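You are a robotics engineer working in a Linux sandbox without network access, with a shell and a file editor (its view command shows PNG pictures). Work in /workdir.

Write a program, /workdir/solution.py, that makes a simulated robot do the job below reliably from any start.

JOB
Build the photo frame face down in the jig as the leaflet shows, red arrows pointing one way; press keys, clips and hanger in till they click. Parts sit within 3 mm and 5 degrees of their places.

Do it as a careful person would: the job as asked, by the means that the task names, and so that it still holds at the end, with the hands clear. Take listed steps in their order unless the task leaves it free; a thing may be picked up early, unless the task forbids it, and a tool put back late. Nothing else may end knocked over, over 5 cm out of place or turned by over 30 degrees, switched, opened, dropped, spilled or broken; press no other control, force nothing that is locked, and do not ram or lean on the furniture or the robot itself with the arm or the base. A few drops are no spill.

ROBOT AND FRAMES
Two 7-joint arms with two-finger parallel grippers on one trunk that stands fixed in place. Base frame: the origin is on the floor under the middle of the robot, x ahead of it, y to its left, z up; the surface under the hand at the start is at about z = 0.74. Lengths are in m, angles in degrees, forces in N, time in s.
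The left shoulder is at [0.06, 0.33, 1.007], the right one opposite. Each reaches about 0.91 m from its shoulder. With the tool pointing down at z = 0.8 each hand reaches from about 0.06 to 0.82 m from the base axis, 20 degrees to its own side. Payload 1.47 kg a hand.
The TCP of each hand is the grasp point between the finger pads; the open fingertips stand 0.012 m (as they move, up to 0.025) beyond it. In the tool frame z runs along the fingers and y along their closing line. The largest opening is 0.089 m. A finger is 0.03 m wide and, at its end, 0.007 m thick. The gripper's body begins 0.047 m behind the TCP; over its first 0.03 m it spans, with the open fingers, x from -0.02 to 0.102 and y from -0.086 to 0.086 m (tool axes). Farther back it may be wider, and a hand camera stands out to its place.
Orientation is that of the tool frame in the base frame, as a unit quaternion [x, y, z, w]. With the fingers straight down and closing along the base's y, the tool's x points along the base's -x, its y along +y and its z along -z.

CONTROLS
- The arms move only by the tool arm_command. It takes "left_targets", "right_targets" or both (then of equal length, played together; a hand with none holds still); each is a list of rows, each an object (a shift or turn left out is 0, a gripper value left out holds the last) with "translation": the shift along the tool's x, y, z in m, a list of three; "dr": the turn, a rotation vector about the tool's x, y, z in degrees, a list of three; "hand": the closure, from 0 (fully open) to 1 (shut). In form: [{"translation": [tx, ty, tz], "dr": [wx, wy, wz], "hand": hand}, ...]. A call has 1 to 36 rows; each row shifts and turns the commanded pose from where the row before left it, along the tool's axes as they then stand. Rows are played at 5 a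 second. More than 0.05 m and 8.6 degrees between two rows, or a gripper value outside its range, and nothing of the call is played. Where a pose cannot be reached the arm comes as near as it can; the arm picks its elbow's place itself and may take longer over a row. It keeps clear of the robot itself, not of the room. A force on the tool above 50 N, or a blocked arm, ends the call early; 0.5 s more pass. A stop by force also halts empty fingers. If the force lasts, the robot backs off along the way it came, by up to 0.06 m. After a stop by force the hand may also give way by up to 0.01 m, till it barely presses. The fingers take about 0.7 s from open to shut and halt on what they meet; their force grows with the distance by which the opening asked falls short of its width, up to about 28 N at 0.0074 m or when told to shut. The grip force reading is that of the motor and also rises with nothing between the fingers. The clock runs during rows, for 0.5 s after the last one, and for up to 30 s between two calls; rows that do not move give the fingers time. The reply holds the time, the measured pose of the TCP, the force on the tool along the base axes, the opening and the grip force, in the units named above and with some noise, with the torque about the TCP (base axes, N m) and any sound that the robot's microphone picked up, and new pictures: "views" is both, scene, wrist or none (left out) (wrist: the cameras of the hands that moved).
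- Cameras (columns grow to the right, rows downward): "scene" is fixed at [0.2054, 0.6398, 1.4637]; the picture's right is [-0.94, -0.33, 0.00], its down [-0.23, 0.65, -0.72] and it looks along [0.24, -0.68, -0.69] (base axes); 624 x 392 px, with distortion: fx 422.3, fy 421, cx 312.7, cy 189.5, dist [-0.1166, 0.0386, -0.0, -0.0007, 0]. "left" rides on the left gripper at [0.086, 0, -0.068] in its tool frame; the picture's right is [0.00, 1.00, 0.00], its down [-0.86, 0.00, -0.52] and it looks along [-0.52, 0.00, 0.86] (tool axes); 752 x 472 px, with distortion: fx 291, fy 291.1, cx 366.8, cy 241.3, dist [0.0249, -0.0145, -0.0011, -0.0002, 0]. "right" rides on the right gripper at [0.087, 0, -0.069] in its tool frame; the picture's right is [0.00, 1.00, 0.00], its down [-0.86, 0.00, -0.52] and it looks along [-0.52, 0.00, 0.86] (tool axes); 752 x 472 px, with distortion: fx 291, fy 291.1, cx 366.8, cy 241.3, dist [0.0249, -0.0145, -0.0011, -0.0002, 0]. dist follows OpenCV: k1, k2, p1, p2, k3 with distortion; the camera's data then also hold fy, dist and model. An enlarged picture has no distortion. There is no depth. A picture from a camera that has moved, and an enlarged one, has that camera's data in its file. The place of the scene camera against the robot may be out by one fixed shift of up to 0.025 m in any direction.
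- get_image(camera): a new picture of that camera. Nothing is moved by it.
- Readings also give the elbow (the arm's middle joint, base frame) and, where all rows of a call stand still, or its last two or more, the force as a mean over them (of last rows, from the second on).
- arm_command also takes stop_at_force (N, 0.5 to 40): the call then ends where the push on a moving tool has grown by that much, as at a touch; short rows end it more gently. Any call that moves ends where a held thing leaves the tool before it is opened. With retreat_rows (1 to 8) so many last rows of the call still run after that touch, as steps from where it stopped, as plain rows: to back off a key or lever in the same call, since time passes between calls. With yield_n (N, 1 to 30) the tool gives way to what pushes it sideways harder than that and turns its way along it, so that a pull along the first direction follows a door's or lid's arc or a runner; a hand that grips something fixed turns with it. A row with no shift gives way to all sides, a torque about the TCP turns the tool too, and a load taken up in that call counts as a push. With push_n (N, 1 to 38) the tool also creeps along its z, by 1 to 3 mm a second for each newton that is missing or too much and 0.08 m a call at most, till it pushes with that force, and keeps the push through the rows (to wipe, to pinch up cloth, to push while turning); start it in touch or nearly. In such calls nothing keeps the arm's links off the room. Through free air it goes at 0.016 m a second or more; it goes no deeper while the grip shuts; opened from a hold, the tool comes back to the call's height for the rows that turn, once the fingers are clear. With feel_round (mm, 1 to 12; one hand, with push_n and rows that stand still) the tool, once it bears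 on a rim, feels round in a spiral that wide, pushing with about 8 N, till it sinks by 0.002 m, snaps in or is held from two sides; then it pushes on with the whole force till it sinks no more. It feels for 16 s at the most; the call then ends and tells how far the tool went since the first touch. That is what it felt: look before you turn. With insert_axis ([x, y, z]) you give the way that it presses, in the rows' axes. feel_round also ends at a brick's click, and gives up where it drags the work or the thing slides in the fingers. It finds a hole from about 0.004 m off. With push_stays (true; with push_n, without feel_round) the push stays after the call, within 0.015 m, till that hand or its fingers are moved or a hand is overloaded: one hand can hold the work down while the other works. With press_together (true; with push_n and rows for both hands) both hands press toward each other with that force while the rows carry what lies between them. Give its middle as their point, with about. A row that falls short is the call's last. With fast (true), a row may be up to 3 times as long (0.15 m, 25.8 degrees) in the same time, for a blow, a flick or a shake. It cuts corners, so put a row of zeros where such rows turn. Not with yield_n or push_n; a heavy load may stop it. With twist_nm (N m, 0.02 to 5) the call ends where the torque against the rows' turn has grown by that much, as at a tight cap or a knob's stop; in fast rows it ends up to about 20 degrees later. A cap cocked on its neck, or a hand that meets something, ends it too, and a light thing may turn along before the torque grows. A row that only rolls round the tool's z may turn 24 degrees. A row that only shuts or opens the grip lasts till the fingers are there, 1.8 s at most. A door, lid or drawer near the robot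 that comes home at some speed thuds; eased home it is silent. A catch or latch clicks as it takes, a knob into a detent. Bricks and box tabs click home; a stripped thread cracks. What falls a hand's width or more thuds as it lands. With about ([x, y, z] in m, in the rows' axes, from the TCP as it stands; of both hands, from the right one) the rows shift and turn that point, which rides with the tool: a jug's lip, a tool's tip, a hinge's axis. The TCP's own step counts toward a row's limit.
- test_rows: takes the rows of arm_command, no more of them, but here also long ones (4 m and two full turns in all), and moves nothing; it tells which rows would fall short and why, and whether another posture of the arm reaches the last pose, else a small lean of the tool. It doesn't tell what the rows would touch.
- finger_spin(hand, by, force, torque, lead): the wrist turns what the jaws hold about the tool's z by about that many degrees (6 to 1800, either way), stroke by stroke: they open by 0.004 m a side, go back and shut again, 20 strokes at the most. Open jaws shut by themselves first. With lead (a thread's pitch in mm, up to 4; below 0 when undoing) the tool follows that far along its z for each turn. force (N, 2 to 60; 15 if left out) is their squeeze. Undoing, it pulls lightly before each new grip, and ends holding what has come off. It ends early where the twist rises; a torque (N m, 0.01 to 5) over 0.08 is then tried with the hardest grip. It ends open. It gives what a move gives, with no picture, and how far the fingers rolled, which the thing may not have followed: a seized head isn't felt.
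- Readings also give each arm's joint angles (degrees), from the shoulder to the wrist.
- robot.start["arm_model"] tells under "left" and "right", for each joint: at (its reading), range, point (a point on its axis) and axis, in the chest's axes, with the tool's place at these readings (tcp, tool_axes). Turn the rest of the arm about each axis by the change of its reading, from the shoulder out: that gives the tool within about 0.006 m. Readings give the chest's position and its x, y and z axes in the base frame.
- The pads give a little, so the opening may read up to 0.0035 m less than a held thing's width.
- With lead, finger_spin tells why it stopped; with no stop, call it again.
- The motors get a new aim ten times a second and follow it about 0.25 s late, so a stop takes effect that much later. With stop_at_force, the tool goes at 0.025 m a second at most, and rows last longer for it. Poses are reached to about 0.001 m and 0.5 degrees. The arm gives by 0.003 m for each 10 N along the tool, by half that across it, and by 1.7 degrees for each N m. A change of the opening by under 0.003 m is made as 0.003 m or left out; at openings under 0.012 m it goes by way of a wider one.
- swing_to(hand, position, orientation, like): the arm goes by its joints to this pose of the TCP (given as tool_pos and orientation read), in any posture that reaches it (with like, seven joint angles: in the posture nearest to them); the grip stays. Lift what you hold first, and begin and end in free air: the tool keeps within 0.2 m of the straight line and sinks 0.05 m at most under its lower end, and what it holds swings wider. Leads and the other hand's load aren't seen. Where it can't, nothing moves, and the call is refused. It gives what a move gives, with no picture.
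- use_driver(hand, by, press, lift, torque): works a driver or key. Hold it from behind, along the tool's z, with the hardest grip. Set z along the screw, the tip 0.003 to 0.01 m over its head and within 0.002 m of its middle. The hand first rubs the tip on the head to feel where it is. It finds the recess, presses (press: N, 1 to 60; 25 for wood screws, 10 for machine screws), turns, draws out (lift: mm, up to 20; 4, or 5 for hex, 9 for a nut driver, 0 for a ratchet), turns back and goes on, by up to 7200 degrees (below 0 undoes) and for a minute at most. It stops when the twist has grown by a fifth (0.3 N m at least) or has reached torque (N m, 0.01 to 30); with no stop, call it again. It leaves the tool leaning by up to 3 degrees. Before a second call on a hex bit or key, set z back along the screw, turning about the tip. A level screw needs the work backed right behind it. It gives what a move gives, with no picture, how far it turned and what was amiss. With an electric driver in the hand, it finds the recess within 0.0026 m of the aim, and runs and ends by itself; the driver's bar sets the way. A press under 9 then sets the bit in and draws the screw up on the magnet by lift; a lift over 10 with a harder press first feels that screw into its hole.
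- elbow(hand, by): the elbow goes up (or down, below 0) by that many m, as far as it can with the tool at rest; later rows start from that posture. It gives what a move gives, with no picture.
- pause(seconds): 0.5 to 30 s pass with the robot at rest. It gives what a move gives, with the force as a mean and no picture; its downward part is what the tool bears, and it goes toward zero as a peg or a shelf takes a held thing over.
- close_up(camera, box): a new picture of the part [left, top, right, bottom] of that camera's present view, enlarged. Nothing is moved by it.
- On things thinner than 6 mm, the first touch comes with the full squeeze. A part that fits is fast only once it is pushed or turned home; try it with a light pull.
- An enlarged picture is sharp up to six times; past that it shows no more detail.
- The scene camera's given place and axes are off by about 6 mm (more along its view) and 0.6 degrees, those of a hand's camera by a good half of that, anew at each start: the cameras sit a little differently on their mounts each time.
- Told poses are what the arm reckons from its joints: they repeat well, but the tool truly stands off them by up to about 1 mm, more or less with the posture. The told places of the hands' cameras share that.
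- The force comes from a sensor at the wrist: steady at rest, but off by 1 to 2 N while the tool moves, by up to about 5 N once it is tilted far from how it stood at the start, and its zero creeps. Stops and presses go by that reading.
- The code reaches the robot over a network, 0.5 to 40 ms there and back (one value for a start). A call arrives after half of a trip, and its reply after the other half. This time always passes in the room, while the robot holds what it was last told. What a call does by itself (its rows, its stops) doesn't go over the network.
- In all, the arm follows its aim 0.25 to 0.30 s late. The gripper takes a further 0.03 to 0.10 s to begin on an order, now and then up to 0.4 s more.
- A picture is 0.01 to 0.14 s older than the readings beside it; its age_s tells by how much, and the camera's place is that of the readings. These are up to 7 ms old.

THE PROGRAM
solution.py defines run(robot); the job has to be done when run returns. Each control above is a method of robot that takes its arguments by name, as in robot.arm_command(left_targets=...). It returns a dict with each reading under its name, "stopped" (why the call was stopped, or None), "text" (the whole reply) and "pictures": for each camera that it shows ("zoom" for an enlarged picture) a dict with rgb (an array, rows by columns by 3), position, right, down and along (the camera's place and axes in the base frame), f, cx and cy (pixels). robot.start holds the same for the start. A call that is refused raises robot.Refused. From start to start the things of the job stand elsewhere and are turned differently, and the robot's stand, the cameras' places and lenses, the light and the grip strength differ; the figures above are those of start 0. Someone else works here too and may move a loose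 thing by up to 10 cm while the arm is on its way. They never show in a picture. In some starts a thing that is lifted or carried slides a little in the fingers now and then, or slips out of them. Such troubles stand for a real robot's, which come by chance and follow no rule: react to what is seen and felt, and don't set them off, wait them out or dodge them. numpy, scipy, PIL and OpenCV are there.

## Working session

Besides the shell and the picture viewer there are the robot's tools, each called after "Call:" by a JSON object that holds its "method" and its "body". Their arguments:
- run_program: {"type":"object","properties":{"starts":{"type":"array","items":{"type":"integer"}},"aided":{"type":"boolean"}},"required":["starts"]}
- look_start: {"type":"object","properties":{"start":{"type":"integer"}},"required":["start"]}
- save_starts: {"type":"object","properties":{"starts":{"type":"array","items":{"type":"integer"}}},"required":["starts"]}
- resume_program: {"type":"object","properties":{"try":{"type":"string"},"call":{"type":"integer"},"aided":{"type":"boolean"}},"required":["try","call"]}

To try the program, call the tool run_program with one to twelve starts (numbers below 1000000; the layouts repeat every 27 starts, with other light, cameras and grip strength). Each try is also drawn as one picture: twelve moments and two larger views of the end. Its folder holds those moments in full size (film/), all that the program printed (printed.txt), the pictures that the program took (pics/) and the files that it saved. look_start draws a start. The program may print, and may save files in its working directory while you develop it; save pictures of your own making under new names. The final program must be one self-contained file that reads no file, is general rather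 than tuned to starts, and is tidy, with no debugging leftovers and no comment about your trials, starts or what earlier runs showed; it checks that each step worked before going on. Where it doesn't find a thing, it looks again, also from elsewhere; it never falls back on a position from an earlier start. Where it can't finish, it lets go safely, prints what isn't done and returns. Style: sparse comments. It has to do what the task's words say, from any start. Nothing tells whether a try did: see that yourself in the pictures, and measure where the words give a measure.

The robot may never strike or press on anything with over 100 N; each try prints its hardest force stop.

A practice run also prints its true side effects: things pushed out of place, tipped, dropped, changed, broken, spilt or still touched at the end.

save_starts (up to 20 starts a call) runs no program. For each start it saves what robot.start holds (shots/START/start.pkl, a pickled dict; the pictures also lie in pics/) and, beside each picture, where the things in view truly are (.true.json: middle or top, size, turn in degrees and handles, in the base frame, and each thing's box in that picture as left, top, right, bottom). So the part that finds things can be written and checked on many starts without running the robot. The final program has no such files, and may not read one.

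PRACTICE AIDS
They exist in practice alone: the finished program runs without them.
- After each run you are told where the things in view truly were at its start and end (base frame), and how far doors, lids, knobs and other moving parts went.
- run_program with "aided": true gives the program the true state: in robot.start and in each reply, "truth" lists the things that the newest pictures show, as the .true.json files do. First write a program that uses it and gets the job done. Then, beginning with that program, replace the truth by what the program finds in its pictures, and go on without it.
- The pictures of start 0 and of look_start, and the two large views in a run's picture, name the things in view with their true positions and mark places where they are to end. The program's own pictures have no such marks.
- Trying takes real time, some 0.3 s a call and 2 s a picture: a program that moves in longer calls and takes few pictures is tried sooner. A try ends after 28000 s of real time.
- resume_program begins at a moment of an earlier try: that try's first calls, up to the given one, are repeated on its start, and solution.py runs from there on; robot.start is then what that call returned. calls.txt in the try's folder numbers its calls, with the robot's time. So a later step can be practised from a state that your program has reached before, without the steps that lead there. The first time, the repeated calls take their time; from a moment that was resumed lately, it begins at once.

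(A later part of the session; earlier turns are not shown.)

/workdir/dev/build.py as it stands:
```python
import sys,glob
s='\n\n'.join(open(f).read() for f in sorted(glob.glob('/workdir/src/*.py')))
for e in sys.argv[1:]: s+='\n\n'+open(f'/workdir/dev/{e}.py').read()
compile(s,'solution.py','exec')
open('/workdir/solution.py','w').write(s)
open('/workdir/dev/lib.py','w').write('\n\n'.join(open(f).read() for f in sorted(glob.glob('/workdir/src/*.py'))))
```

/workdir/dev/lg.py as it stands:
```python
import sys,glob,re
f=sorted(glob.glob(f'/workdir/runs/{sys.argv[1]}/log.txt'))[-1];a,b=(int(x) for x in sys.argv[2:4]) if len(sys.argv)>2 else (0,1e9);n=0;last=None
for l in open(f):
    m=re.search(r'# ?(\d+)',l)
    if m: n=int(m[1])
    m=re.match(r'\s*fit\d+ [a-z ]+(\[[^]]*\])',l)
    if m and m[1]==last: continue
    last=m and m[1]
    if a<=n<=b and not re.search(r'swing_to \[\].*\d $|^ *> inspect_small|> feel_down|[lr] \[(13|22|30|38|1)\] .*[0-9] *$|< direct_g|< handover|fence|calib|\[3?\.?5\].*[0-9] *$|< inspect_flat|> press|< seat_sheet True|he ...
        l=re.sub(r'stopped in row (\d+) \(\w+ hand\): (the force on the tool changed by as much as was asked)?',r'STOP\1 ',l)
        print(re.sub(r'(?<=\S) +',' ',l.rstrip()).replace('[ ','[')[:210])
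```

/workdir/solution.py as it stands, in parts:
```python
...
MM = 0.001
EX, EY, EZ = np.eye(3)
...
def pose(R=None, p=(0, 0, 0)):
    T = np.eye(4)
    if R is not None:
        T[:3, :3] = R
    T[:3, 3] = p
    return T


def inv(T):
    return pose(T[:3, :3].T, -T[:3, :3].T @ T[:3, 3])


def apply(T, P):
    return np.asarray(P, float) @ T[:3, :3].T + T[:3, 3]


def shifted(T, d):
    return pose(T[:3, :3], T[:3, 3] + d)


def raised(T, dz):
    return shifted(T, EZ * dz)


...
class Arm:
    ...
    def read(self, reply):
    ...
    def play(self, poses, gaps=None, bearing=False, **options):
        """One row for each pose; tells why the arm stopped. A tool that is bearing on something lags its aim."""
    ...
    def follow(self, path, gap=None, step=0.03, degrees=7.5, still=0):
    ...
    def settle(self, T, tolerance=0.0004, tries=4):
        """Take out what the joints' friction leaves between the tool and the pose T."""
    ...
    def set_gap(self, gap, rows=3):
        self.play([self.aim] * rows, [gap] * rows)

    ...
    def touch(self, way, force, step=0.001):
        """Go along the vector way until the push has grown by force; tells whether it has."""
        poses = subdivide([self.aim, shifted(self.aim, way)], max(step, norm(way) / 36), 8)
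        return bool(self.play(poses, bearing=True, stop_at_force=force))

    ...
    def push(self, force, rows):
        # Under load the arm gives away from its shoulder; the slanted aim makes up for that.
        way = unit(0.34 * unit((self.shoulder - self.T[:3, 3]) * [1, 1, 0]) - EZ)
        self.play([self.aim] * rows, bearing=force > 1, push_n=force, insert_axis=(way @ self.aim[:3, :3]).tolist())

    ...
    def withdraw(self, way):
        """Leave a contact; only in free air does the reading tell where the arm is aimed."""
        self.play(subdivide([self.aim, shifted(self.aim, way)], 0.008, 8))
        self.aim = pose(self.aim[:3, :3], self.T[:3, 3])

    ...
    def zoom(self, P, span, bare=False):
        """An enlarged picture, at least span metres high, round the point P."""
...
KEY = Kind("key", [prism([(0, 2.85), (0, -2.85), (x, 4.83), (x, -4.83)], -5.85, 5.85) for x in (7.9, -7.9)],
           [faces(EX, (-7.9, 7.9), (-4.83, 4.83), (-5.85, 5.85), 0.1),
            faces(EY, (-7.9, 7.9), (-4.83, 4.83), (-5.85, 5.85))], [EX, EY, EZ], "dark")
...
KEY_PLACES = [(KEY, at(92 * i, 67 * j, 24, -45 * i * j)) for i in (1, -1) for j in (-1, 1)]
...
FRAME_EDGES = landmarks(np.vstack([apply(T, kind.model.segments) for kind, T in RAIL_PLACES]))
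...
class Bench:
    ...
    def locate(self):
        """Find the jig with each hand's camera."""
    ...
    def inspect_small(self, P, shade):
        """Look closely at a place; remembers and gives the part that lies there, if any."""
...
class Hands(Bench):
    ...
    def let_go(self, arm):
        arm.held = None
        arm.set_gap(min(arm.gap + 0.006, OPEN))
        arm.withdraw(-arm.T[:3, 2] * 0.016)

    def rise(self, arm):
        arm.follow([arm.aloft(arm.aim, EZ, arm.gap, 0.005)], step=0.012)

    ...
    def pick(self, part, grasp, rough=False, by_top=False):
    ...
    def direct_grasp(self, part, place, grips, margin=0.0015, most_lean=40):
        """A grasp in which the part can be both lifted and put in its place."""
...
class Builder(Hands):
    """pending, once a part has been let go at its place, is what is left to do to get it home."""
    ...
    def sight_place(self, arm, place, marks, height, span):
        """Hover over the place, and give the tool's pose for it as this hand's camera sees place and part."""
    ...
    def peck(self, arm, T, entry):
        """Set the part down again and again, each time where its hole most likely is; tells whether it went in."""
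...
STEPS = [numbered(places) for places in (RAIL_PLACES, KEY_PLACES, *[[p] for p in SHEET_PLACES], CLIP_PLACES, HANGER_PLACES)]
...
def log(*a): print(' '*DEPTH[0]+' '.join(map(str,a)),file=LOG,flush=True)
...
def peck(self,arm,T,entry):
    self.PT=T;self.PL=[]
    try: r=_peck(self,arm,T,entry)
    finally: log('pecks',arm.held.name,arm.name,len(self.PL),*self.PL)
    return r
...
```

```bash
cd /workdir && cat src/g_bench.py; cat dev/tap.py dev/e13.py
```

```text
# ---------------------------------------------------------------- the bench, and looking at it

TABLE_TOP = 0.74


class Part:
    def __init__(self, kind, T):
        self.kind, self.T = kind, T
        self.tries, self.tumbled = 0, abs(T[2, 2]) < 0.99

    @property
    def centre(self):
        return apply(self.T, self.kind.middle)


class Bench:
    """room holds what is known to stand on the bench; air holds the wider bounds that free moves keep out of."""

    def __init__(self, robot):
        self.room, self.air = Boxes(), Boxes()
        self.arms = left, right = [Arm(robot, name, self.room, self.air) for name in ("left", "right")]
        left.other, right.other = right, left
        self.air.put("bench", pose(None, EZ * TABLE_TOP), [block((150, 1500), (-1500, 1500), (-200, 60))])
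        self.J, self.jig_by, self.located, self.active = None, {}, False, left
        self.loose, self.home, self.dismissed = [], {}, []

    def park(self, arm):
        T = pose(downward(-arm.side * 60), [0.3, arm.side * 0.5, TABLE_TOP + 0.28])
        if norm(arm.T[:3, 3] - T[:3, 3]) > 0.02:
            arm.travel(T)

    def use(self, arm):
        """Clear the bench for this arm, and take the jig's place as this arm sees it."""
        self.park(arm.other)
        self.active, self.J = arm, self.jig_by.get(arm, self.J)
        if self.J is not None:
            self.room.put("ground", self.J, GROUND).put("fixtures", self.J, FIXTURES)
            for name, (kind, place) in self.home.items():
                self.room.put(name, self.J @ place, kind.boxes)

    def arms_for(self, P):
        return sorted(self.arms, key=lambda arm: norm(P - arm.shoulder) - 0.06 * (arm is self.active))

    def remember(self, kind, T):
        part = Part(kind, T)
        self.loose.append(part)
        self.room.put(part, T, kind.boxes)
        return part

    def forget(self, part):
        self.loose.remove(part)
        self.room.drop(part)

    def known(self, kind):
        return [part for part in self.loose if part.kind is kind]

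    def plausible(self, kind, T):
        """Could a part lie at T without being in something already known?"""
        sunk = self.room.distance(apply(T, kind.skin[::len(kind.skin) // 300])) < -0.0025
        return sunk.mean() < (0.15 if kind in SMALL else 0.05) and all(
            norm(apply(T, kind.middle) - part.centre) > 0.005 for part in self.loose)

    # ---- the jig

    def spot_jig(self):
        """Roughly, the poses of the jig and of the leaflet's foot."""
        for arm, x, y in ((self.arms[0], 0.53, -0.02), (self.arms[1], 0.45, -0.2), (self.arms[0], 0.45, 0.2)):
            self.use(arm)
            arm.travel(arm.eye_pose(np.array([x, y, TABLE_TOP]), -EZ, 0.46, -arm.side * 10, 31), gap=OPEN)
            arm.rest()
            view = arm.look()
            for T in flat_search(view, TABLE_TOP + 0.019, oblong(*JIG_PLATE), range(-90, 90, 3), warmth, 3, 0.004):
                for J in (T, T @ at(yaw=180)):
                    if shows_arrow(view, apply(J, EX * 0.119), 0.015):
                        return raised(J, -0.01), leaflet_foot(view, raised(J, -0.01))
        raise Failed("the jig is not to be seen")

    def fence(self, foot):
        """Set the bounds for free moves; without the leaflet's foot, all the room behind the board is barred."""
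        half = 300 if foot is None else 230
        stand = (self.J @ at(175, 0, -7) if foot is None else foot) @ pose(turn(EY, 25))
        for boxes in (self.room, self.air):
            boxes.put("leaflet", stand, [block((-6, 150), (-half, half), (0, 315))])
        self.air.put("bench", self.J, [block((-260, 900), (-1500, 1500), (-200, 30)), block(*JIG_PLATE, (0, 40)),
                                       block((430, 900), (-1500, 1500), (0, 1500)), block((190, 900), (540, 1500), (0, 300))])

    def calibrate(self, arm):
        for side in (60, 120, 0, 150):
            arm.travel(pose(downward(-arm.side * side), apply(self.J, [-0.03, 0, 0.075])), gap=OPEN)
            arm.rest(1)
            if arm.calibrate():
                return
        raise Failed(f"the {arm.name} camera does not see its fingers")

    def locate(self):
        """Find the jig with each hand's camera."""
        self.J, foot = self.spot_jig()
        self.jig_by.clear()
        self.fence(foot)
        for arm in self.arms[::-1]:
            self.use(arm)
            if arm.true_mount is arm.mount:
                self.calibrate(arm)
            arm.travel(arm.eye_pose(apply(self.J, EX * 0.05), sight_from(180, 12), 0.3, 0, 10), gap=OPEN)
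            arm.rest()
            views = [arm.look()]
            if any(arm.vantage(self.J[:3, 3], sight_from(arm.side * azimuth, tilt), 0.3)
                   for tilt in (35, 25) for azimuth in (130, 100, 70)):
                views.append(arm.look())
            for view in views:
                view.blockers.drop("fixtures")
            T = flat_search(views[0], self.J[2, 3] + 0.01, oblong(*JIG_PLATE), heading(self.J[:, 0]) + np.arange(-4, 5), warmth, 1, 0.002)[0]
            self.J, score = fit(JIG_EDGES, views, raised(T, -0.01), (3, 3, 3, 0.05, 0.05, 1), (3, 3, 2, 2, 2), within=1)
            if score < 0.6:
                raise Failed("the jig's corners are not to be seen")
            self.jig_by[arm] = self.J
            self.fence(foot)
        self.located = True

    # ---- views

    def close_views(self, P, span, distance, count, arm=None, facing=EZ):
        """Up to count views of the point P from well apart, all by one arm."""
        around = P + np.vstack([arc(span / 6, count=6, span=(0, 300)) @ np.eye(2, 3), [0, 0, 0]])
        for looker in [arm] if arm else self.arms_for(P):
            if arm is None:
                self.use(looker)
            toward = heading(looker.shoulder - P)
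            sights = [-EZ] + [sight_from(toward + a, tilt) for tilt in (35, 15, 50) for a in (45, -45, 0, 90, -90, 135, -135, 180)]
            blockers = looker.blockers()
            sights.sort(key=lambda sight: blockers.hide(P - sight * distance, around).sum() // 2 + 2 * (sight @ facing > -0.4))
            views, used = [], []
            for sight in sights:
                if len(views) < count and all(sight @ other < 0.89 for other in used) and looker.vantage(P, sight, distance):
                    used.append(sight)
                    views.append(looker.zoom(P, span))
            if len(views) > 1:
                return views
        return []

    def sweep(self, near, tilt):
        """Views that together show the whole bench, beginning round the point near."""
        x, y = np.meshgrid(np.arange(-215, 230, 20), np.arange(-500, 501, 20))
        cells = apply(self.J, np.column_stack([x.ravel(), y.ravel(), np.full(x.size, 4)]) * MM)
        cells = cells[self.room.only("leaflet").distance(cells) > 0.01]
        P = near
        while len(cells):
            first = cells[norm(cells - near).argmin()]
            P = cells[norm(cells - first) < 0.2].mean(0) if P is None else P
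            seen = norm(cells - first) < 0.03
            for arm in self.arms_for(P):
                self.use(arm)
                toward = heading(arm.shoulder - P) + 2 * tilt
                if any(arm.vantage(P, sight_from(toward, t), 0.34) for t in (abs(tilt), 15, 30)):
                    view = arm.zoom(P, 0.27)
                    margins = 14 * arc(1, count=4, span=(0, 270))
                    seen |= view.shows(view.project(cells)[:, None] + margins).all(1)
                    yield view
                    break
            cells, P = cells[~seen], None

    # ---- finding parts

    def small_leads(self, view):
        """Places in the view where a small part not yet known may lie: (score, point, shade)."""
        taken = cv2.dilate(view.mask(self.room.only(*[p for p in self.loose if p.kind is not GLASS], "leaflet").corners()
                                     + self.room.only(*[n for n, (k, _) in self.home.items() if k in SMALL]).corners()), disc(5))
        bars, leads = view.mask([apply(self.J, P) for P in BARS]), []
        for shade in ("dark", "brass"):
            for score, uv in spots(view, self.J[2, 3], shade):
                ray = np.array([view.on_level(uv, self.J[2, 3] + z * MM) for z in range(40, -7, -1)])
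                P = ray[np.argmax(np.r_[self.room.without(*self.loose).distance(ray[:-1] - EZ * 0.005) < 0, True])]
                x, y, _ = apply(inv(self.J), P) / MM
                in_slot = min(norm(apply(self.J @ T, EZ * 0.008) - P) for _, T in KEY_PLACES) < 0.011
                if -228 < x < 300 and abs(y) < 560 and not sample(taken, uv):
                    doubtful = in_slot or x < -221 or y > 475 or sample(bars, uv)
                    leads.append((score * (0.3 if doubtful else 1) * (1.4 if shade == "brass" else 1), P, shade))
        return leads

    def inspect_small(self, P, shade):
        """Look closely at a place; remembers and gives the part that lies there, if any."""
        views = self.close_views(P, 0.048 if shade == "dark" else 0.075, 0.18, 3)
        if not views:
            return None
        sighting, best = Sighting(views, P, shade), (None, 0, None)
        for resting in (True, False):
            for kind in SMALL:
                if kind.shade == shade:
                    best = max(best, (*sighting.best(kind, resting), kind), key=lambda f: f[1])
            if not 0.35 < best[1] < 0.8:
                break
        T, score, kind = best
        if score < 0.68 or not self.plausible(kind, T):
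            self.dismissed.append(P)
            return None
        return self.remember(kind, T)

    def follow_up(self, leads, least, enough=lambda: False):
        """Inspect the leads that score at least so much, the best first; gives the others."""
        def weight(lead):
            return lead[0] * 0.5 ** sum(norm(lead[1] - P) < 0.012 for P in self.dismissed)
        rest, visited = [], []
        for lead in sorted(leads, key=weight, reverse=True):
            _, P, shade = lead
            if self.room.only(*self.loose).distance(P[None])[0] > 0.005 and all(norm(P - Q) > 0.01 for Q in visited):
                if weight(lead) < least or enough():
                    rest.append(lead)
                else:
                    visited.append(P)
                    self.inspect_small(P, shade)
        return rest

    def inspect_flat(self, P, kinds, guess=None, again=True):
        """Look closely for rails or a sheet round P; once more, from over it, at one that is half seen."""
        views = self.close_views(P, 0.24 if kinds is RAILS else 0.2, 0.3, 2)
        if not views:
            return
        found = [] if guess is None else [(score, kinds[0], T) for T, score in [fit_flat(kinds[0], views, guess)]]
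        if not found or found[0][0] < 0.75:
            found = flat_poses(views, kinds, self.J[2, 3])
        for score, kind, T in found:
            middle = apply(T, kind.middle)
            others = self.room.only(*self.loose, *[name for name, (k, _) in self.home.items() if k in kinds])
            if score < 0.6 or others.distance(middle[None])[0] < 0.002:
                continue
            if score < (0.88 if kind in RAILS else 0.75):
                if again and norm(middle - P) > 0.025:
                    self.inspect_flat(middle, kinds, again=False)
                return
            if kind in (PHOTO, BACK):
                mark = np.array([kind.arrow * MM, 0, kind.size[2]])
                T = next((S for S in (T, T @ at(yaw=180)) if any(shows_arrow(view, apply(S, mark), 0.006) for view in views)), None)
            if T is not None and self.plausible(kind, T):
                self.remember(kind, T)
                again = False

    def gather(self, kind, count, near):
        """Look, round the point near first, till count loose parts of the kind are known or all is seen."""
        def enough():
            return len(self.known(kind)) >= count
        for tilt in (0, 25, -25):
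            if enough() or (tilt and self.known(kind)):
                return
            weak, visited = [], []
            for view in self.sweep(near, tilt):
                if kind in SMALL:
                    weak += self.follow_up(self.small_leads(view), 0.28)
                else:
                    kinds = RAILS if kind in RAILS else (kind,)
                    for score, k, T in flat_poses([view], kinds, self.J[2, 3]):
                        P = apply(T, k.middle)
                        new = self.room.without("ground", "fixtures").distance(P[None])[0] > 0.004 and all(norm(P - Q) > 0.04 for Q in visited)
                        if score > 0.6 and new and not enough():
                            visited.append(P)
                            self.inspect_flat(P, kinds)
                if enough():
                    return
            self.follow_up([lead for lead in weak if lead[2] == kind.shade], 0.08, enough)
import pickle,time,traceback,builtins
np.set_printoptions(precision=2,suppress=True,linewidth=200)
LOG=open('log.txt','w');DATA=[];TRUE={};FITS=[];B=[None];CAP=[3300];DEPTH=[0];T0=time.time()
def log(*a): print(' '*DEPTH[0]+' '.join(map(str,a)),file=LOG,flush=True)
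def print(*a,**k):
    builtins.print(*a,**k)
    if 'file' not in k: log('!!!',*a)
NAMES={'key':'bow tie key','clip':'back clip','hanger':'toothed brass hanger','long rail':'long frame rail','short rail':'short frame rail','glass':'small glass pane','photo':'mounted photo','back':'photo back'}
class Tap:
    n=0;pics=0;t=0;push=None
    def __init__(s,r): s.r=r
    def __getattr__(s,k):
        f=getattr(s.r,k)
        if k in('start','Refused'): return f
        def g(**a):
            if Tap.t>CAP[0]: raise RuntimeError('practice time cap')
            o=f(**a);Tap.n+=1;Tap.t=o.get('time',Tap.t)
            if k in('get_image','close_up'): Tap.pics+=1;TRUE[Tap.pics-1]=o.get('truth')
            t=[l for l in o['text'].split('\n') if not any(l.startswith(k) for k in('left_','right_','chest','time','left joints','right joints','stops so far'))]
            h='left' if 'left_targets' in a or a.get('hand')=='left' else 'right'
            if Tap.push is not None: Tap.push.append(o[h+'_wrist_force'])
            x={q:a[q] for q in('stop_at_force','push_n','feel_round') if q in a}
            if k=='swing_to' or (x or t) and k=='arm_command' or k=='pause' and any('heard' in l for l in t):
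                log('#',Tap.n,h[0],k if k!='arm_command' else '',list(x.values()),np.array(o[h+'_tool_pos'])*1000,o[h+'_wrist_force'],o[h+'_finger_gap'],'|'.join(t).split('; the commanded')[0][:230])
            return o
        return g
_vo=Arm.view_of
def view_of(self,pic):
    v=_vo(self,pic);v.index=Tap.pics-1;v.arm=self.name;v.call=Tap.n
    DATA.append(dict(index=v.index,arm=self.name,call=Tap.n,C=v.C,tool=v.tool,gap=self.gap,other=(self.other.T,self.other.gap),room={str(k):b for k,b in self.room.named.items()},pic={k:pic.get(k) for k in('f','fy','cx','cy','dist') if pic.get(k) is not None}))
    return v
Arm.view_of=view_of
def rel(P): return (apply(inv(B[0].J),P)*1000).round() if B[0] and B[0].J is not None else P
def terr(kind,T):
    l=[t for t in TRUE.get(Tap.pics-1) or [] if t['name']==NAMES[kind.name]]
    if not l: return ''
    t=min(l,key=lambda t:norm(apply(T,kind.middle)-t['centre']))
    return f"err {((apply(T,kind.middle)-t['centre'])*1000).round(1)} tilt {np.degrees(np.arccos(np.clip(T[2,2],-1,1))):.0f}/{t['tilt']} yaw {heading(T[:,0]):.0f}/{t['yaw']}"
def show(x):
    if isinstance(x,(Arm,Kind)): return x.name
    if isinstance(x,Part): return f"<{x.kind.name} {rel(x.centre)} up {x.T[2,:3]} {terr(x.kind,x.T)}>"
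    if isinstance(x,Grasp): return f"<G {x.arm.name} w{x.width*1000:.1f} {x.worth:.2f} z{x.G[:3,2]} in{inv(x.G)[:3,3]*1000}>"
    if isinstance(x,Pinch): return f"<pinch {x.inward} {x.pitch} {x.flip} {x.edge*1000}>"
    if isinstance(x,View): return f"v{x.index}"
    if isinstance(x,np.ndarray): return str(rel(x)) if x.shape==(3,) else f"T{(x[:3,3]*1000).round()}" if x.shape==(4,4) else ''
    if isinstance(x,dict): return str(len(x))
    if isinstance(x,(list,tuple)): return '['+' '.join(map(show,x))+']'
    return f'{x:.4g}' if isinstance(x,float) else str(x)
def trace(cls,*names):
    for name in names:
        def w(self,*a,_f=getattr(cls,name),_n=name,**k):
            log(f'> {_n} #{Tap.n}',*map(show,a));DEPTH[0]+=1;t=time.process_time()
            try: r=_f(self,*a,**k)
            finally: DEPTH[0]-=1
            if r is not None or time.process_time()-t>3: log(f'< {_n}',show(r),f'{time.process_time()-t:.1f}s')
            return r
        setattr(cls,name,w)
_refit=refit
def refit(model,views,T,sigma,P,frame=None,*a,**k):
    S,sc=_refit(model,views,T,sigma,P,frame,*a,**k);kind=next((k for k in RAILS+SHEETS+SMALL if k.model is model),None);F=np.eye(3) if frame is None else frame[:3,:3]
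    FITS.append((kind.name if kind else model.segments,[v.index for v in views],[{str(k):b for k,b in v.blockers.named.items()} for v in views],T,S,sc))
    if len(FITS)<2 or FITS[-2][1]!=FITS[-1][1] or sc>.6: log(f'fit{len(FITS)-1}',kind.name if kind else 'marks',show(views),f'{sc:.2f}',(apply(S@inv(T),P)-P)@F*1000,np.degrees(logm(S@inv(T)))@F,terr(kind,S) if kind else '')
    return S,sc
trace(Builder,*[n for n in 'locate inspect_small inspect_flat gather pick hand_over set_down direct_grasp handover_grasps put_rail put_small press_key turn_over plan_pinch take_sheet put_sheet lay_down seat_sheet sweep_rail misplaced'.split() if hasattr(Builder,n)])
trace(Arm,'calibrate','wiggle')
_ph=Arm.push_home
def push_home(self,*a):
    Tap.push=[];p=self.T[:3,3];r=_ph(self,*a);l=max(Tap.push,key=lambda f:f[2],default=None);Tap.push=None;log('push',r,l,(self.T[:3,3]-p)*1000,self.force);return r
Arm.push_home=push_home
_shut=Builder.shut_on
def shut_on(self,arm,*a):
    try: _shut(self,arm,*a)
    finally: log('shut',arm.gap,arm.force)
Builder.shut_on=shut_on
_peck=Builder.peck
def peck(self,arm,T,entry):
    self.PT=T;self.PL=[]
    try: r=_peck(self,arm,T,entry)
    finally: log('pecks',arm.held.name,arm.name,len(self.PL),*self.PL)
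    return r
Builder.peck=peck
_dab=Builder.dab
def dab(self,arm,*a):
    r=_dab(self,arm,*a);self.PL.append(((arm.T-self.PT)[:3,3]*1000).round(1));return r
Builder.dab=dab
_nip=Builder.nip
def nip(self,arm,seen,grasp):
    n=Tap.n;c=arm.T;S=_nip(self,arm,seen,grasp)
    log('nip calls',Tap.n-n,'top-vision %.2f'%((S[2,3]-seen[2,3])*1000),'depth %.2f'%((S[2,3]+KEY.size[2]/2-arm.T[2,3]+fingertip(arm.gap))*1000),'off',apply(inv(c),arm.T[:3,3])*1000,'tilt',np.degrees(arm.T[2,:2]));return S
Builder.nip=nip
_init=Builder.__init__
def init(self,r): _init(self,r);B[0]=self
Builder.__init__=init
def dump(extra=None): pickle.dump((extra,DATA,TRUE),open('d.pkl','wb'));pickle.dump(FITS,open('f.pkl','wb'))
_run=run
def run(robot):
    for n in('left','right'):
        if n not in robot.start['pictures']: robot.start['pictures'][n]=Tap(robot).get_image(camera=n)['pictures'][n]
    try: _run(Tap(robot))
    except Exception: log(traceback.format_exc());builtins.print(traceback.format_exc()[-500:])
    finally: dump(B[0].J);print(f'calls {Tap.n} pics {Tap.pics} t {Tap.t:.0f} cpu {time.process_time():.0f} real {time.time()-T0:.0f}')
def _run(robot):
    CAP[0]=robot.start['time']+900
    b=Builder(robot);b.home.update(STEPS[0]);b.locate()
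    for P in ([0.414,0.19,0.755],[0.66,0.253,0.755],[0.506,0.421,0.746],[0.387,0.412,0.745]): b.inspect_small(np.array(P),'dark')
    b.step(STEPS[1]);print(b.faults)
```

```bash
cd /workdir && ls runs | tail -30; python3 dev/lg.py 023_start95 2>&1 | cut -c1-220 | head -90
```

```text
015_start37
015_start38
015_start43
015_start47
015_start48
015_start49
016_start0
017_start54
017_start56
017_start61
017_start62
017_start74
017_start75
018_start61
019_start61
020_start101
020_start102
020_start82
020_start83
020_start85
020_start87
020_start88
020_start90
020_start91
020_start95
020_start96
020_start97
021_start95
022_start95
023_start95
> locate #2
< locate None 3.5s
< inspect_small <key [-131. 222. 6.] up [-0. 0. 1.] err [0.1 0.9 0.5] tilt 0/0 yaw 163/28.0> 1.7s
< inspect_small <key [115. 285. 6.] up [-0. 0. 1.] err [-0.1 1.1 0.5] tilt 0/0 yaw -129/96.0> 1.6s
< inspect_small <key [-39. 453. -3.] up [-0.01 0.01 1. ] err [-0.2 0.3 0.6] tilt 1/180 yaw -144/-9.0> 1.5s
< inspect_small <key [-158. 444. -4.] up [0. -1. -0.01] err [-0.4 0.6 0.3] tilt 91/90 yaw 167/-14.0> 1.6s
> pick #77 <key [115. 285. 6.] up [0. -0. 1.] err [-0.1 1.1 0.5] tilt 0/0 yaw 51/96.0> <G left w15.8 1.20 z[0. -0.17 -0.98] in[-10. 0. 26.19]>
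 fit0 key [v23 v24] 0.88 [0.04 -0.16 0.61] [0.44 0.35 0.01] err [-0. 0.9 1.1] tilt 0/0 yaw 51/96.0
 shut 0.0159 [-0.2 -0.5 0.5]
> put_small #93 left T[92. -67. 24.]
 fit1 marks [v25 v26] 0.91 [0.79 -0.63 0.58] [0. 0.01 0.09]
 fit8 key [v27] 0.68 [0.81 -0.01 0.02] [-0.02 -0.21 -0.15] err [1. -0.1 0.9] tilt 0/0 yaw 45/90.0
 # 104 l [4] [642.1 -102.2 805.3] [0.2, -0.5, 0.5] 0.0159 STOP21
 pecks key left 1 [0.4 -0.5 3.8]
 # 105 l [8] [641.9 -102. 805.3] [0.7, -0.3, 7.4] 0.0159
 # 106 l [1] [641.8 -101.9 805.3] [-0.7, 0.2, 3.0] 0.0159
 # 114 r [2] [639.1 -98.5 803.7] [0.0, 0.9, 1.7] 0.0 STOP19
 # 116 r [1] [638.8 -98.4 803.4] [-0.1, 0.7, 1.0] 0.0
 push True [0.1, 0.5, 12.9] [-0.3 0.1 -0.3] [-0.1 0.7 1. ]
< press_key True 0.2s
> pick #118 <key [-129. 223. 7.] up [-0. 0. 1.] err [0.1 0.9 0.5] tilt 0/0 yaw 163/28.0> <G left w15.8 1.82 z[0. 0. -1.] in[6. 0. 25.14]>
 fit13 key [v28 v29] 0.94 [-0.11 -0.04 0.38] [-0.35 -0. -0.07] err [-0.1 0.9 0.9] tilt 1/0 yaw 163/28.0
 shut 0.0159 [-0.3 0. 0.6]
 # 136 l [1.5] [415.6 197. 785.8] [-0.6, -0.1, 0.8] 0.0081 STOP12
 shut 0.0 [-0.3 0. 0.4]
!!! Looking again: the fingers did not close on the key.
 < inspect_small <key [-132. 223. 6.] up [-0. -0. 1.] err [0.5 0.5 0.5] tilt 0/0 yaw 163/28.0> 1.5s
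> pick #156 <key [-132. 223. 6.] up [0. 0. 1.] err [0.5 0.5 0.5] tilt 0/0 yaw -17/28.0> <G left w15.8 1.82 z[0. 0. -1.] in[6. 0. 25.14]>
 fit14 key [v34 v35] 1.00 [0.12 -0.03 0.48] [0.45 -0.11 0.13] err [0.6 0.4 1. ] tilt 1/0 yaw -17/28.0
 shut 0.0159 [-0.5 0.2 0.5]
 # 175 l [1.5] [412.1 185.4 785.8] [-0.4, 0.1, 0.8] 0.0081 STOP13
 shut 0.0 [-0.6 0.1 0.3]
!!! Looking again: the fingers did not close on the key.
 < inspect_small <clip [13. -123. 6.] up [-0.95 -0.08 -0.28] err [-0.8 0.1 -0.2] tilt 107/106 yaw -71/107.0> 2.2s
 < inspect_small <hanger [-188. -128. 1.] up [0.24 0.19 0.95] err [0.4 -0.4 -0.3] tilt 18/16 yaw 12/-168.0> 1.5s
 < inspect_small <clip [-107. -318. 5.] up [-0.96 -0.07 -0.28] err [-0. 0.1 -0.8] tilt 106/106 yaw -27/153.0> 1.5s
 < inspect_small <clip [-108. -382. 5.] up [-0.96 -0.07 -0.28] err [0.3 0.2 -0.8] tilt 106/106 yaw -95/86.0> 1.7s
 < inspect_small None 15.5s
 < inspect_small <clip [-185. -455. -4.] up [0.96 -0.08 -0.27] err [0.3 0.4 -1. ] tilt 105/106 yaw 56/-122.0> 1.5s
 < inspect_small None 15.8s
 < inspect_small None 16.1s
 < inspect_small None 15.5s
 < inspect_small None 15.5s
 < inspect_small None 15.3s
 < inspect_small None 15.0s
 < inspect_small None 15.2s
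 < inspect_small <key [-132. 223. 6.] up [-0. -0.01 1. ] err [0.3 0.5 0.3] tilt 0/0 yaw 163/28.0> 1.5s
> pick #380 <key [-132. 223. 6.] up [0. 0.01 1. ] err [0.3 0.5 0.3] tilt 0/0 yaw -17/28.0> <G right w15.8 1.71 z[0. 0. -1.] in[6. 0. 25.14]>
 fit15 key [v93 v94] 1.00 [-0.5 -0.83 0.21] [0.36 -0.15 0.21] err [-0.2 -0.4 0.5] tilt 1/0 yaw -17/28.0
 shut 0.0159 [-0.6 1.2 0.4]
 # 401 r [1.5] [411.3 184.3 785.8] [-0.2, 0.9, 0.7] 0.0081 STOP12
 shut 0.0 [-0.3 1.2 0.3]
!!! Looking again: the fingers did not close on the key.
Traceback (most recent call last):
  File "solution.py", line 2474, in run
    try: _run(Tap(robot))
         ~~~~^^^^^^^^^^^^
  File "solution.py", line 2483, in _run
    b.step(STEPS[1]);print(b.faults)
    ~~~~~~^^^^^^^^^^
  File "solution.py", line 2337, in step
    if self.advance(items):
       ~~~~~~~~~~~~^^^^^^^
  File "solution.py", line 2320, in advance
    parts = self.find(kind, sum(items[name][0] is kind for name in missing))
  File "solution.py", line 2284, in find
    self.gather(kind, count, apply(self.J, STORES[kind]) if near is None else near)
    ~~~~~~~~~~~^^^^^^^^^^^^^^^^^^^^^^^^^^^^^^^^^^^^^^^^^^^^^^^^^^^^^^^^^^^^^^^^^^^^
  File "solution.py", line 2428, in w
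    try: r=_f(self,*a,**k)
           ~~^^^^^^^^^^^^^
  File "solution.py", line 1620, in gather
    for view in self.sweep(near, tilt):
                ~~~~~~~~~~^^^^^^^^^^^^
  File "solution.py", line 1529, in sweep
    if any(arm.vantage(P, sight_from(toward, t), 0.34) for t in (abs(tilt), 15, 30)):
       ~~~^^^^^^^^^^^^^^^^^^^^^^^^^^^^^^^^^^^^^^^^^^^^^^^^^^^^^^^^^^^^^^^^^^^^^^^^^^
  File "solution.py", line 1529, in <genexpr>
    if any(arm.vantage(P, sight_from(toward, t), 0.34) for t in (abs(tilt), 15, 30)):
           ~~~~~~~~~~~^^^^^^^^^^^^^^^^^^^^^^^^^^^^^^^^
  File "solution.py", line 904, in vantage
    self.rest()
    ~~~~~~~~~^^
  File "solution.py", line 757, in rest
    self.share(self.robot.pause(seconds=seconds))
               ~~~~~~~~~~~~~~~~^^^^^^^^^^^^^^^^^
  File "solution.py", line 2391, in g
    if Tap.t>CAP[0]: raise RuntimeError('practice time cap')
                     ^^^^^^^^^^^^^^^^^^^^^^^^^^^^^^^^^^^^^^^
RuntimeError: practice time cap
```

```bash
cd /workdir && cat dev/dv.py | head -80; cat dev/truth.py; ls shots/2 shots/2/pics
```

```text
import sys,pickle;sys.path.insert(0,'/workdir/dev')
from lib import *
from scipy.optimize import least_squares
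np.set_printoptions(precision=2,suppress=True,linewidth=200)
def mk(d):
    v=View.__new__(View);v.blockers=None;v.__dict__.update(d);return v
def load(run):
    J,D=pickle.load(open(f'/workdir/runs/{run}/d.pkl','rb'));return J,[mk(d) for d in D]
def grid(ims,cols=3,out='/tmp/m.png',scale=1):
    ims=[cv2.resize(i,None,fx=scale,fy=scale,interpolation=cv2.INTER_AREA) for i in ims]
    h=max(i.shape[0] for i in ims);w=max(i.shape[1] for i in ims)
    ims=[np.pad(i,((0,h-i.shape[0]),(0,w-i.shape[1]),(0,0))) for i in ims]
    while len(ims)%cols: ims.append(ims[0]*0)
    cv2.imwrite(out,np.vstack([np.hstack(ims[k:k+cols]) for k in range(0,len(ims),cols)])[...,::-1])
def draw(v,model=None,T=None,im=None,col=(255,0,0),gamma=1):
    im=((v.rgb/255.)**gamma*255).astype('u1') if im is None else im
    if model is not None:
        for u in visible_outline(model,v,T)[1]: cv2.circle(im,tuple((u*8).round().astype(int)),8,col,-1,cv2.LINE_AA,3)
    return im
def rect(v,O,a,b,ra,rb,ppm,tick=5,gamma=.8):
    A,B=np.meshgrid(np.arange(ra[0],ra[1],1/ppm),np.arange(rb[0],rb[1],1/ppm))
    im=sample(v.rgb,v.project(O+(A[...,None]*np.array(a)+B[...,None]*np.array(b))*MM));im=((im/255.)**gamma*255).astype('u1')
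    o=im.copy()
    for t in range(int(np.ceil(ra[0]/tick))*tick,int(ra[1]),tick):
        x=int(round((t-ra[0])*ppm));cv2.line(o,(x,0),(x,2000),(0,255,255),1)
    for t in range(int(np.ceil(rb[0]/tick))*tick,int(rb[1]),tick):
        x=int(round((t-rb[0])*ppm));cv2.line(o,(0,x),(2000,x),(0,255,255),1)
    im=cv2.addWeighted(im,.75,o,.25,0)
    for t in range(int(np.ceil(ra[0]/tick/2))*tick*2,int(ra[1]),tick*2): cv2.putText(im,str(t),(int((t-ra[0])*ppm)+1,11),0,.4,(255,0,0),1)
    for t in range(int(np.ceil(rb[0]/tick/2))*tick*2,int(rb[1]),tick*2): cv2.putText(im,str(t),(0,int((t-rb[0])*ppm)-1),0,.4,(255,0,0),1)
    return im
def se3(x): return pose(expm(np.radians(x[3:6])),np.array(x[:3])*MM)
def pfit(make,x0,views,solid,reaches=(25,15,8,5,3,2),shade=None,prior=.3):
    x0=np.array(x0,float);n0=len(x0);x=np.r_[x0,np.zeros(2*len(views))]
    for reach in reaches:
        G=make(x[:n0]);W=np.vstack(G) if solid else np.reshape(G,(-1,3));O=[]
        for k,v in enumerate(views):
            sh=v.C[:3,:2]@x[n0+2*k:n0+2*k+2]*MM;uv=v.project(W+sh)
            if solid:
                E=[];o=0;H=[]
                for P in G:
                    h=cv2.convexHull(uv[o:o+len(P)].astype('f4'),returnPoints=False)[:,0]+o;o+=len(P);E+=list(zip(h,np.roll(h,-1)));H.append(uv[h])
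                E=np.array(E)
            else: E=np.arange(len(W)).reshape(-1,2)
            l=norm(uv[E[:,1]]-uv[E[:,0]])+1e-9;e=np.cumsum(l);at=np.arange(2,e[-1],5);j=np.searchsorted(e,at);s=(1-(e[j]-at)/l[j])[:,None]
            a,b=E[j].T;d=unit(uv[b]-uv[a]);n=np.c_[d[:,1],-d[:,0]];u=v.project(W[a]+s*(W[b]-W[a])+sh);ok=v.shows(u)
            if solid:
                for h in H:
                    d=np.roll(h,-1,0)-h;N=np.c_[d[:,1],-d[:,0]];ok&=((u+1.5*n)@N.T-np.sum(h*N,1)).max(1)>0
            if not ok.any(): continue
            o,st=find_edges(v,u[ok],n[ok],reach,shade);O.append((k,v,a[ok],b[ok],s[ok],u[ok]+o[:,None]*n[ok],n[ok],st))
        def f(x):
            G=make(x[:n0]);W=np.vstack(G) if solid else np.reshape(G,(-1,3))
            return np.concatenate([np.sum((v.project(W[a]+s*(W[b]-W[a])+v.C[:3,:2]@x[n0+2*k:n0+2*k+2]*MM)-o)*n,1)*st for k,v,a,b,s,o,n,st in O]+[np.tile(x[n0:]*1.0,60),(x[:n0]-x0)*prior])
        r=least_squares(f,x,loss='cauchy',f_scale=max(reach/4,.6),max_nfev=15);x=r.x
    print('med',np.median(abs(r.fun)).round(2),'shifts',abs(x[n0:]).max().round(2));return x[:n0]
import glob
class Run:
    def __init__(s,name):
        s.dir=glob.glob(f'/workdir/runs/{name}')[-1];s.name=s.dir.split('/')[-1];s.extra,s.D,s.true=pickle.load(open(s.dir+'/d.pkl','rb'))
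        s.files=sorted((f for f in glob.glob(s.dir+'/pics/*.png') if '/000_' not in f),key=lambda f:int(f.split('/')[-1].split('_')[0]))
    def view(s,i):
        d=s.D[i];v=View(dict(d['pic'],rgb=cv2.imread(s.files[d['index']])[...,::-1]),d['C'],d['tool'],d['gap'])
        class A: pass
        a=A();a.room=Boxes();a.room.named=d['room'];a.gap=d['gap'];a.other=A();a.other.T,a.other.gap=d['other'];v.d=d;a.held=None
        a.blockers=lambda:a.room.without().put('hand',a.other.T,hand_blocks(a.other.gap))
        return Arm.hide_robot(a,v)
    def tagged(s,tag): return [i for i,d in enumerate(s.D) if d.get('tag')==tag]
def runs(pat): return [Run(f.split('/')[-1]) for f in sorted(glob.glob('/workdir/runs/'+pat))]
KINDS={k.name:k for k in RAILS+SHEETS+SMALL}
def getfit(r,n):
    if not hasattr(r,'F'): r.F=pickle.load(open(r.dir+'/f.pkl','rb'));r.byi={d['index']:i for i,d in enumerate(r.D)}
    m,vi,bl,T,S,sc=r.F[n];model=KINDS[m].model if isinstance(m,str) else Wire(m);vs=[r.view(r.byi[i]) for i in vi]
    for v,b in zip(vs,bl): v.blockers=Boxes();v.blockers.named=b
    return model,vs,T,S,sc
def showfit(r,n,gamma=.6):
    model,vs,T,S,sc=getfit(r,n);return [draw(v,model,S,draw(v,model,T,col=(0,255,255),gamma=gamma)) for v in vs]
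class FakeRobot:
    class Refused(Exception): pass
    def __init__(s,n=0): s.start=pickle.load(open(f'/workdir/shots/{n}/start.pkl','rb'))
import json,glob
def truth(i):
    d={}
    for f in glob.glob(f'/workdir/shots/{i}/pics/*.true.json'):
        for t in json.load(open(f))['things']:
            d[(t['name'],tuple(t['centre']))]=t
    return [d[k] for k in sorted(d)]
if __name__=='__main__':
    ab={'back clip':'C','bow tie key':'K','long frame rail':'L','short frame rail':'S','mounted photo':'P','photo back':'B','small glass pane':'G','toothed brass hanger':'H'}
    for i in range(27):
        print(i,' '.join('%s(%d,%d,%d|%d,%d)'%(ab.get(t['name'],t['name']),*[round(1000*c) for c in t['centre']],t['yaw'],t['tilt']) for t in truth(i)))
shots/2:
pics
start.pkl

shots/2/pics:
000_left.json
000_left.png
000_left.true.json
000_right.json
000_right.png
000_right.true.json
000_scene.json
000_scene.png
000_scene.true.json
```

```bash
cd /workdir
cat > dev/e14.py <<'E'
def goto(arm,T,tol=0.00012):
    for a in range(30):
        arm.settle(T,0,1)
        _,ac,al=np.abs(apply(inv(T),arm.T[:3,3]))
        if ac<0.0003+0.00002*a and al<tol: break
    return a
def st(tag,arm): log(tag,arm.T[:3,3]*1000,'gap %.1f'%(arm.gap*1000),arm.force,'clicks',arm.clicks,'tilt',np.degrees(arm.T[2,:2]))
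def _run(robot):
    CAP[0]=robot.start['time']+1500
    b=Builder(robot);b.home.update(STEPS[0]);b.locate()
    part=b.inspect_small(np.array([0.414,0.19,0.755]),'dark')
    place=KEY_PLACES[3][1]
    g=b.direct_grasp(part,place,KEY.grips[:1],most_lean=0);arm=g.arm
    b.pick(part,g)
    T=b.sight_place(arm,place,FRAME_EDGES,0.032,0.06)
    b.peck(arm,T,0.012);st('landed',arm);slot=pose(T[:3,:3],arm.T[:3,3])
    for f in (3,8,15,25,38,3):
        arm.push(f,8);st(f'deep push {f}',arm)
        if f==3: zr=arm.T[2,3]
    arm.push(1,5);arm.withdraw(EZ*0.016)
    spot=shifted(slot,b.J[:3,0]*0.03)
    def stand():
        arm.follow([raised(spot,0.018)]);arm.settle(raised(spot,0.018));arm.touch(-EZ*0.014,2,0.0005);st('stood',arm)
        arm.push(3,6);st('stood 3N',arm);arm.push(1,5);S=pose(T[:3,:3],arm.T[:3,3]);arm.held=None
        arm.set_gap(0.021);arm.withdraw(EZ*0.008);return S
    S=stand()
    arm.set_gap(0.009);arm.touch(-EZ*0.01,1.5,0.0004);st('top',arm);arm.push(3,6);st('top 3N',arm);zt=arm.T[2,3]+0.0002;arm.push(1,5);arm.withdraw(EZ*0.004);arm.set_gap(0.021)
    log('key height',(zt-zr)*1000)
    def nip(S,d,full):
        n=goto(arm,raised(S,zt-d*MM-S[2,3]));st(f'  at {d} after {n}',arm)
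        arm.play([arm.aim]*7,[0.0175]*3+[0.0143]*4);st('  soft',arm)
        if full and arm.gap>0.0152: arm.set_gap(0,4);st('  full',arm)
        log('NIP depth %.2f'%((zt-arm.T[2,3])*1000),'holds',arm.gap>0.0152);return arm.gap>0.0152
    least=2.5
    for d in (2.2,1.8,1.5,1.25,1.0,0.8,0.6,0.4):
        ok=nip(S,d,True);arm.set_gap(0.021,4)
        if not ok: break
        least=d
    for d in [d for d in (2.2,1.8,1.5,1.25,1.0,0.8,0.6) if d>=least]:
        if not nip(S,d,False): break
        arm.follow([raised(arm.aim,0.004),raised(slot,0.016)],step=0.01);goto(arm,raised(slot,0.014),0.0006);st('over',arm)
        arm.zoom(apply(arm.T,[0.006,0,0.03]),0.04)
        arm.touch(-EZ*0.018,3,0.0006);st('down',arm)
        if arm.T[2,3]<zr+0.004:
            for f in (3,8,15,25,38):
                if not arm.clicks: arm.push(f,8);st(f'push {f}',arm)
            arm.push(1,10)
        if arm.clicks:
            b.let_go(arm);break
        arm.withdraw(EZ*0.016);st('out',arm);S=stand()
    b.rise(arm)
E
python3 dev/build.py tap e14 && python3 -c "import ast;ast.parse(open('solution.py').read())"
```

```text
(no output)
```

Call:
{"method": "resume_program", "body": {"try": "020_start95", "call": 192, "aided": true}}

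```text
start 95: the program ran to its end; ended at 471 s after 132 calls; force stops 0; side effects: none; picture: runs/024_start95/film.png
truly, at the start (base frame, m): short frame rail middle [0.555, 0.205, 0.759], turned 0.0 degrees; long frame rail middle [0.494, 0.102, 0.759], turned 176.0 degrees; short frame rail middle [0.555, 0.277, 0.759], turned 0.0 degrees; long frame rail middle [0.555, 0.349, 0.759], turned 0.0 degrees; small glass pane middle [0.63, -0.247, 0.775], turned 0.0 degrees; mounted photo middle [0.5, -0.247, 0.775], turned 0.0 degrees; photo back middle [0.57, -0.402, 0.776], turned -90.0 degrees; bow tie key middle [0.414, 0.19, 0.755], turned 28.0 degrees; back clip middle [0.559, -0.154, 0.754], turned 107.0 degrees; bow tie key middle [0.66, 0.253, 0.755], turned 96.0 degrees; back clip middle [0.439, -0.35, 0.754], turned 153.0 degrees; bow tie key middle [0.506, 0.421, 0.746], turned -9.0 degrees; back clip middle [0.362, -0.488, 0.745], turned -122.0 degrees; bow tie key middle [0.387, 0.412, 0.745], turned -14.0 degrees; back clip middle [0.438, -0.414, 0.754], turned 86.0 degrees; toothed brass hanger middle [0.357, -0.16, 0.75], turned -168.0 degrees
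truly, at the end (base frame, m): short frame rail middle [0.635, -0.032, 0.768], turned -90.0 degrees; long frame rail middle [0.546, -0.096, 0.768], turned -180.0 degrees; short frame rail middle [0.457, -0.033, 0.768], turned 90.0 degrees; long frame rail middle [0.546, 0.031, 0.768], turned 0.0 degrees; small glass pane middle [0.63, -0.247, 0.775], turned 0.0 degrees; mounted photo middle [0.5, -0.247, 0.775], turned 0.0 degrees; photo back middle [0.57, -0.402, 0.776], turned -90.0 degrees; bow tie key middle [0.474, 0.019, 0.784], turned 119.0 degrees; back clip middle [0.559, -0.154, 0.754], turned 107.0 degrees; bow tie key middle [0.66, 0.253, 0.755], turned 96.0 degrees; back clip middle [0.439, -0.35, 0.754], turned 153.0 degrees; bow tie key middle [0.506, 0.421, 0.746], turned -9.0 degrees; back clip middle [0.362, -0.488, 0.745], turned -122.0 degrees; bow tie key middle [0.387, 0.412, 0.745], turned -14.0 degrees; back clip middle [0.438, -0.414, 0.754], turned 86.0 degrees; toothed brass hanger middle [0.357, -0.16, 0.75], turned -168.0 degrees
calls 132 pics 19 t 471 cpu 6 real 186
```

```bash
cd /workdir && grep -v '^ *#' runs/024_start95/log.txt | cut -c1-200 | tail -45
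```

```text
> locate #2
 > calibrate #10
 < calibrate True 0.1s
 > calibrate #25
 < calibrate True 0.0s
< locate None 3.1s
> inspect_small #33 [-131.  222.    6.] dark
< inspect_small <key [-131.  222.    6.] up [-0.  0.  1.] err [0.2 0.8 0.3] tilt 0/0 yaw 163/28.0> 1.5s
> direct_grasp #44 <key [-131.  222.    6.] up [-0.  0.  1.] err [0.2 0.8 0.3] tilt 0/0 yaw 163/28.0> T[-92.  67.  24.] [<<run_path>.Grip object at 0x7f2b10d35090>]
< direct_grasp <G left w15.8 1.82 z[ 0.  0. -1.] in[ 6.    0.   25.14]> 0.2s
> pick #44 <key [-131.  222.    6.] up [ 0. -0.  1.] err [0.2 0.8 0.3] tilt 0/0 yaw -17/28.0> <G left w15.8 1.82 z[ 0.  0. -1.] in[ 6.    0.   25.14]>
 fit0 key [v14 v15] 0.95 [-0.4  -0.16  0.49] [-0.33  0.05 -0.04] err [-0.2  0.7  0.8] tilt 0/0 yaw -17/28.0
 shut 0.0159 [-0.3 -0.2  0.3]
fit1 marks [v16 v17] 0.90 [ 0.54 -0.15 -0.8 ] [0.04 0.02 0.22] 
fit2 marks [v16 v17] 0.90 [-1.04 -0.16 -0.79] [0.04 0.02 0.22] 
fit3 marks [v16 v17] 0.90 [-0.25 -1.53 -0.8 ] [0.04 0.02 0.22] 
fit5 marks [v16 v17] 0.90 [ 2.   -0.16 -0.79] [0.05 0.02 0.23] 
fit6 marks [v16 v17] 0.74 [ 1.07  1.25 -0.77] [0.04 0.02 0.16] 
fit7 marks [v16 v17] 0.90 [-0.26  1.22 -0.79] [0.04 0.02 0.22] 
fit8 key [v18] 0.80 [ 0.82  0.03 -0.03] [ 0.14 -0.58 -0.01] err [0.2 0.1 0.8] tilt 1/1 yaw 45/90.0
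pecks key left 2 [-0.1  0.7 11.7] [ 0.5 -0.2  4.9]
landed [449.2  40.4 803. ] gap 15.9 [-0.2 -0.4  0.8] clicks 0 tilt [0.45 0.19]
deep push 3 [449.   40.7 803. ] gap 15.9 [ 1.  -2.   2.6] clicks 0 tilt [0.6  0.25]
deep push 8 [448.9  40.6 803. ] gap 15.9 [ 0.3 -0.2  7.1] clicks 0 tilt [0.55 0.14]
deep push 15 [448.8  40.7 802.9] gap 15.9 [-0.8  0.2 16.3] clicks 0 tilt [1.02 0.08]
deep push 25 [448.8  40.7 802.8] gap 15.9 [-3.7  1.4 26.6] clicks 0 tilt [ 1.34 -0.05]
deep push 38 [448.8  40.7 802.7] gap 15.9 [-6.   3.6 41.6] clicks 0 tilt [ 1.85 -0.02]
deep push 3 [449.1  40.4 803. ] gap 15.9 [-0.3 -0.8  3.4] clicks 0 tilt [0.45 0.19]
stood [478.5  40.1 810.2] gap 15.9 [-0.2 -0.3  0.9] clicks 0 tilt [0.45 0.19]
stood 3N [478.7  40.  810.1] gap 15.9 [-0.3 -0.6  3.4] clicks 0 tilt [0.55 0.14]
top [478.8  40.  814.6] gap 8.1 [-0.2 -0.3  0.3] clicks 0 tilt [0.45 0.19]
top 3N [478.9  40.1 814.3] gap 8.1 [ 0.  -0.7  2.9] clicks 0 tilt [0.55 0.14]
key height 11.499999999999954
  at 2.2 after 25 [478.9  40.2 812.4] gap 21.3 [ 0.  -0.7  0.2] clicks 0 tilt [0.45 0.19]
  soft [479.   40.2 812.5] gap 15.9 [ 0.1 -0.3  0.3] clicks 0 tilt [0.45 0.19]
  full [478.9  40.5 814.1] gap 0.0 [ 0.  -0.4  3.2] clicks 0 tilt [0.7  0.21]
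NIP depth 0.40 holds False
!!! calls 132 pics 19 t 471 cpu 6 real 186
```

```bash
cd /workdir
sed -i 's/ok=nip(S,d,True)/ok=nip(S,d,False)/; s/\[0.0175\]\*3+\[0.0143\]\*4/[0.018]*3+[0.0149]*4/' dev/e14.py && python3 dev/build.py tap e14; cat runs/024_start95/calls.txt | tail -8 | cut -c1-300
```

```text
317 461.4 s arm_command
318 462.2 s arm_command
319 464.1 s arm_command
320 465.5 s arm_command
321 466.5 s pause
322 467.9 s arm_command
323 469.4 s arm_command
324 470.8 s arm_command
```

Call:
{"method": "resume_program", "body": {"try": "020_start95", "call": 192, "aided": true}}

```text
start 95: the program ran to its end; ended at 543 s after 195 calls; force stops 0; side effects: none; picture: runs/025_start95/film.png
truly, at the start (base frame, m): short frame rail middle [0.555, 0.205, 0.759], turned 0.0 degrees; long frame rail middle [0.494, 0.102, 0.759], turned 176.0 degrees; short frame rail middle [0.555, 0.277, 0.759], turned 0.0 degrees; long frame rail middle [0.555, 0.349, 0.759], turned 0.0 degrees; small glass pane middle [0.63, -0.247, 0.775], turned 0.0 degrees; mounted photo middle [0.5, -0.247, 0.775], turned 0.0 degrees; photo back middle [0.57, -0.402, 0.776], turned -90.0 degrees; bow tie key middle [0.414, 0.19, 0.755], turned 28.0 degrees; back clip middle [0.559, -0.154, 0.754], turned 107.0 degrees; bow tie key middle [0.66, 0.253, 0.755], turned 96.0 degrees; back clip middle [0.439, -0.35, 0.754], turned 153.0 degrees; bow tie key middle [0.506, 0.421, 0.746], turned -9.0 degrees; back clip middle [0.362, -0.488, 0.745], turned -122.0 degrees; bow tie key middle [0.387, 0.412, 0.745], turned -14.0 degrees; back clip middle [0.438, -0.414, 0.754], turned 86.0 degrees; toothed brass hanger middle [0.357, -0.16, 0.75], turned -168.0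 degrees
truly, at the end (base frame, m): short frame rail middle [0.635, -0.032, 0.768], turned -90.0 degrees; long frame rail middle [0.547, -0.096, 0.768], turned -180.0 degrees; short frame rail middle [0.457, -0.032, 0.768], turned 90.0 degrees; long frame rail middle [0.547, 0.032, 0.768], turned 0.0 degrees; small glass pane middle [0.63, -0.247, 0.775], turned 0.0 degrees; mounted photo middle [0.5, -0.247, 0.775], turned 0.0 degrees; photo back middle [0.57, -0.402, 0.776], turned -90.0 degrees; bow tie key middle [0.484, 0.035, 0.784], turned 90.0 degrees; back clip middle [0.559, -0.154, 0.754], turned 107.0 degrees; bow tie key middle [0.66, 0.253, 0.755], turned 96.0 degrees; back clip middle [0.439, -0.35, 0.754], turned 153.0 degrees; bow tie key middle [0.506, 0.421, 0.746], turned -9.0 degrees; back clip middle [0.362, -0.488, 0.745], turned -122.0 degrees; bow tie key middle [0.387, 0.412, 0.745], turned -14.0 degrees; back clip middle [0.438, -0.414, 0.754], turned 86.0 degrees; toothed brass hanger middle [0.357, -0.16, 0.75], turned -168.0 degrees
calls 195 pics 20 t 543 cpu 7 real 270
```

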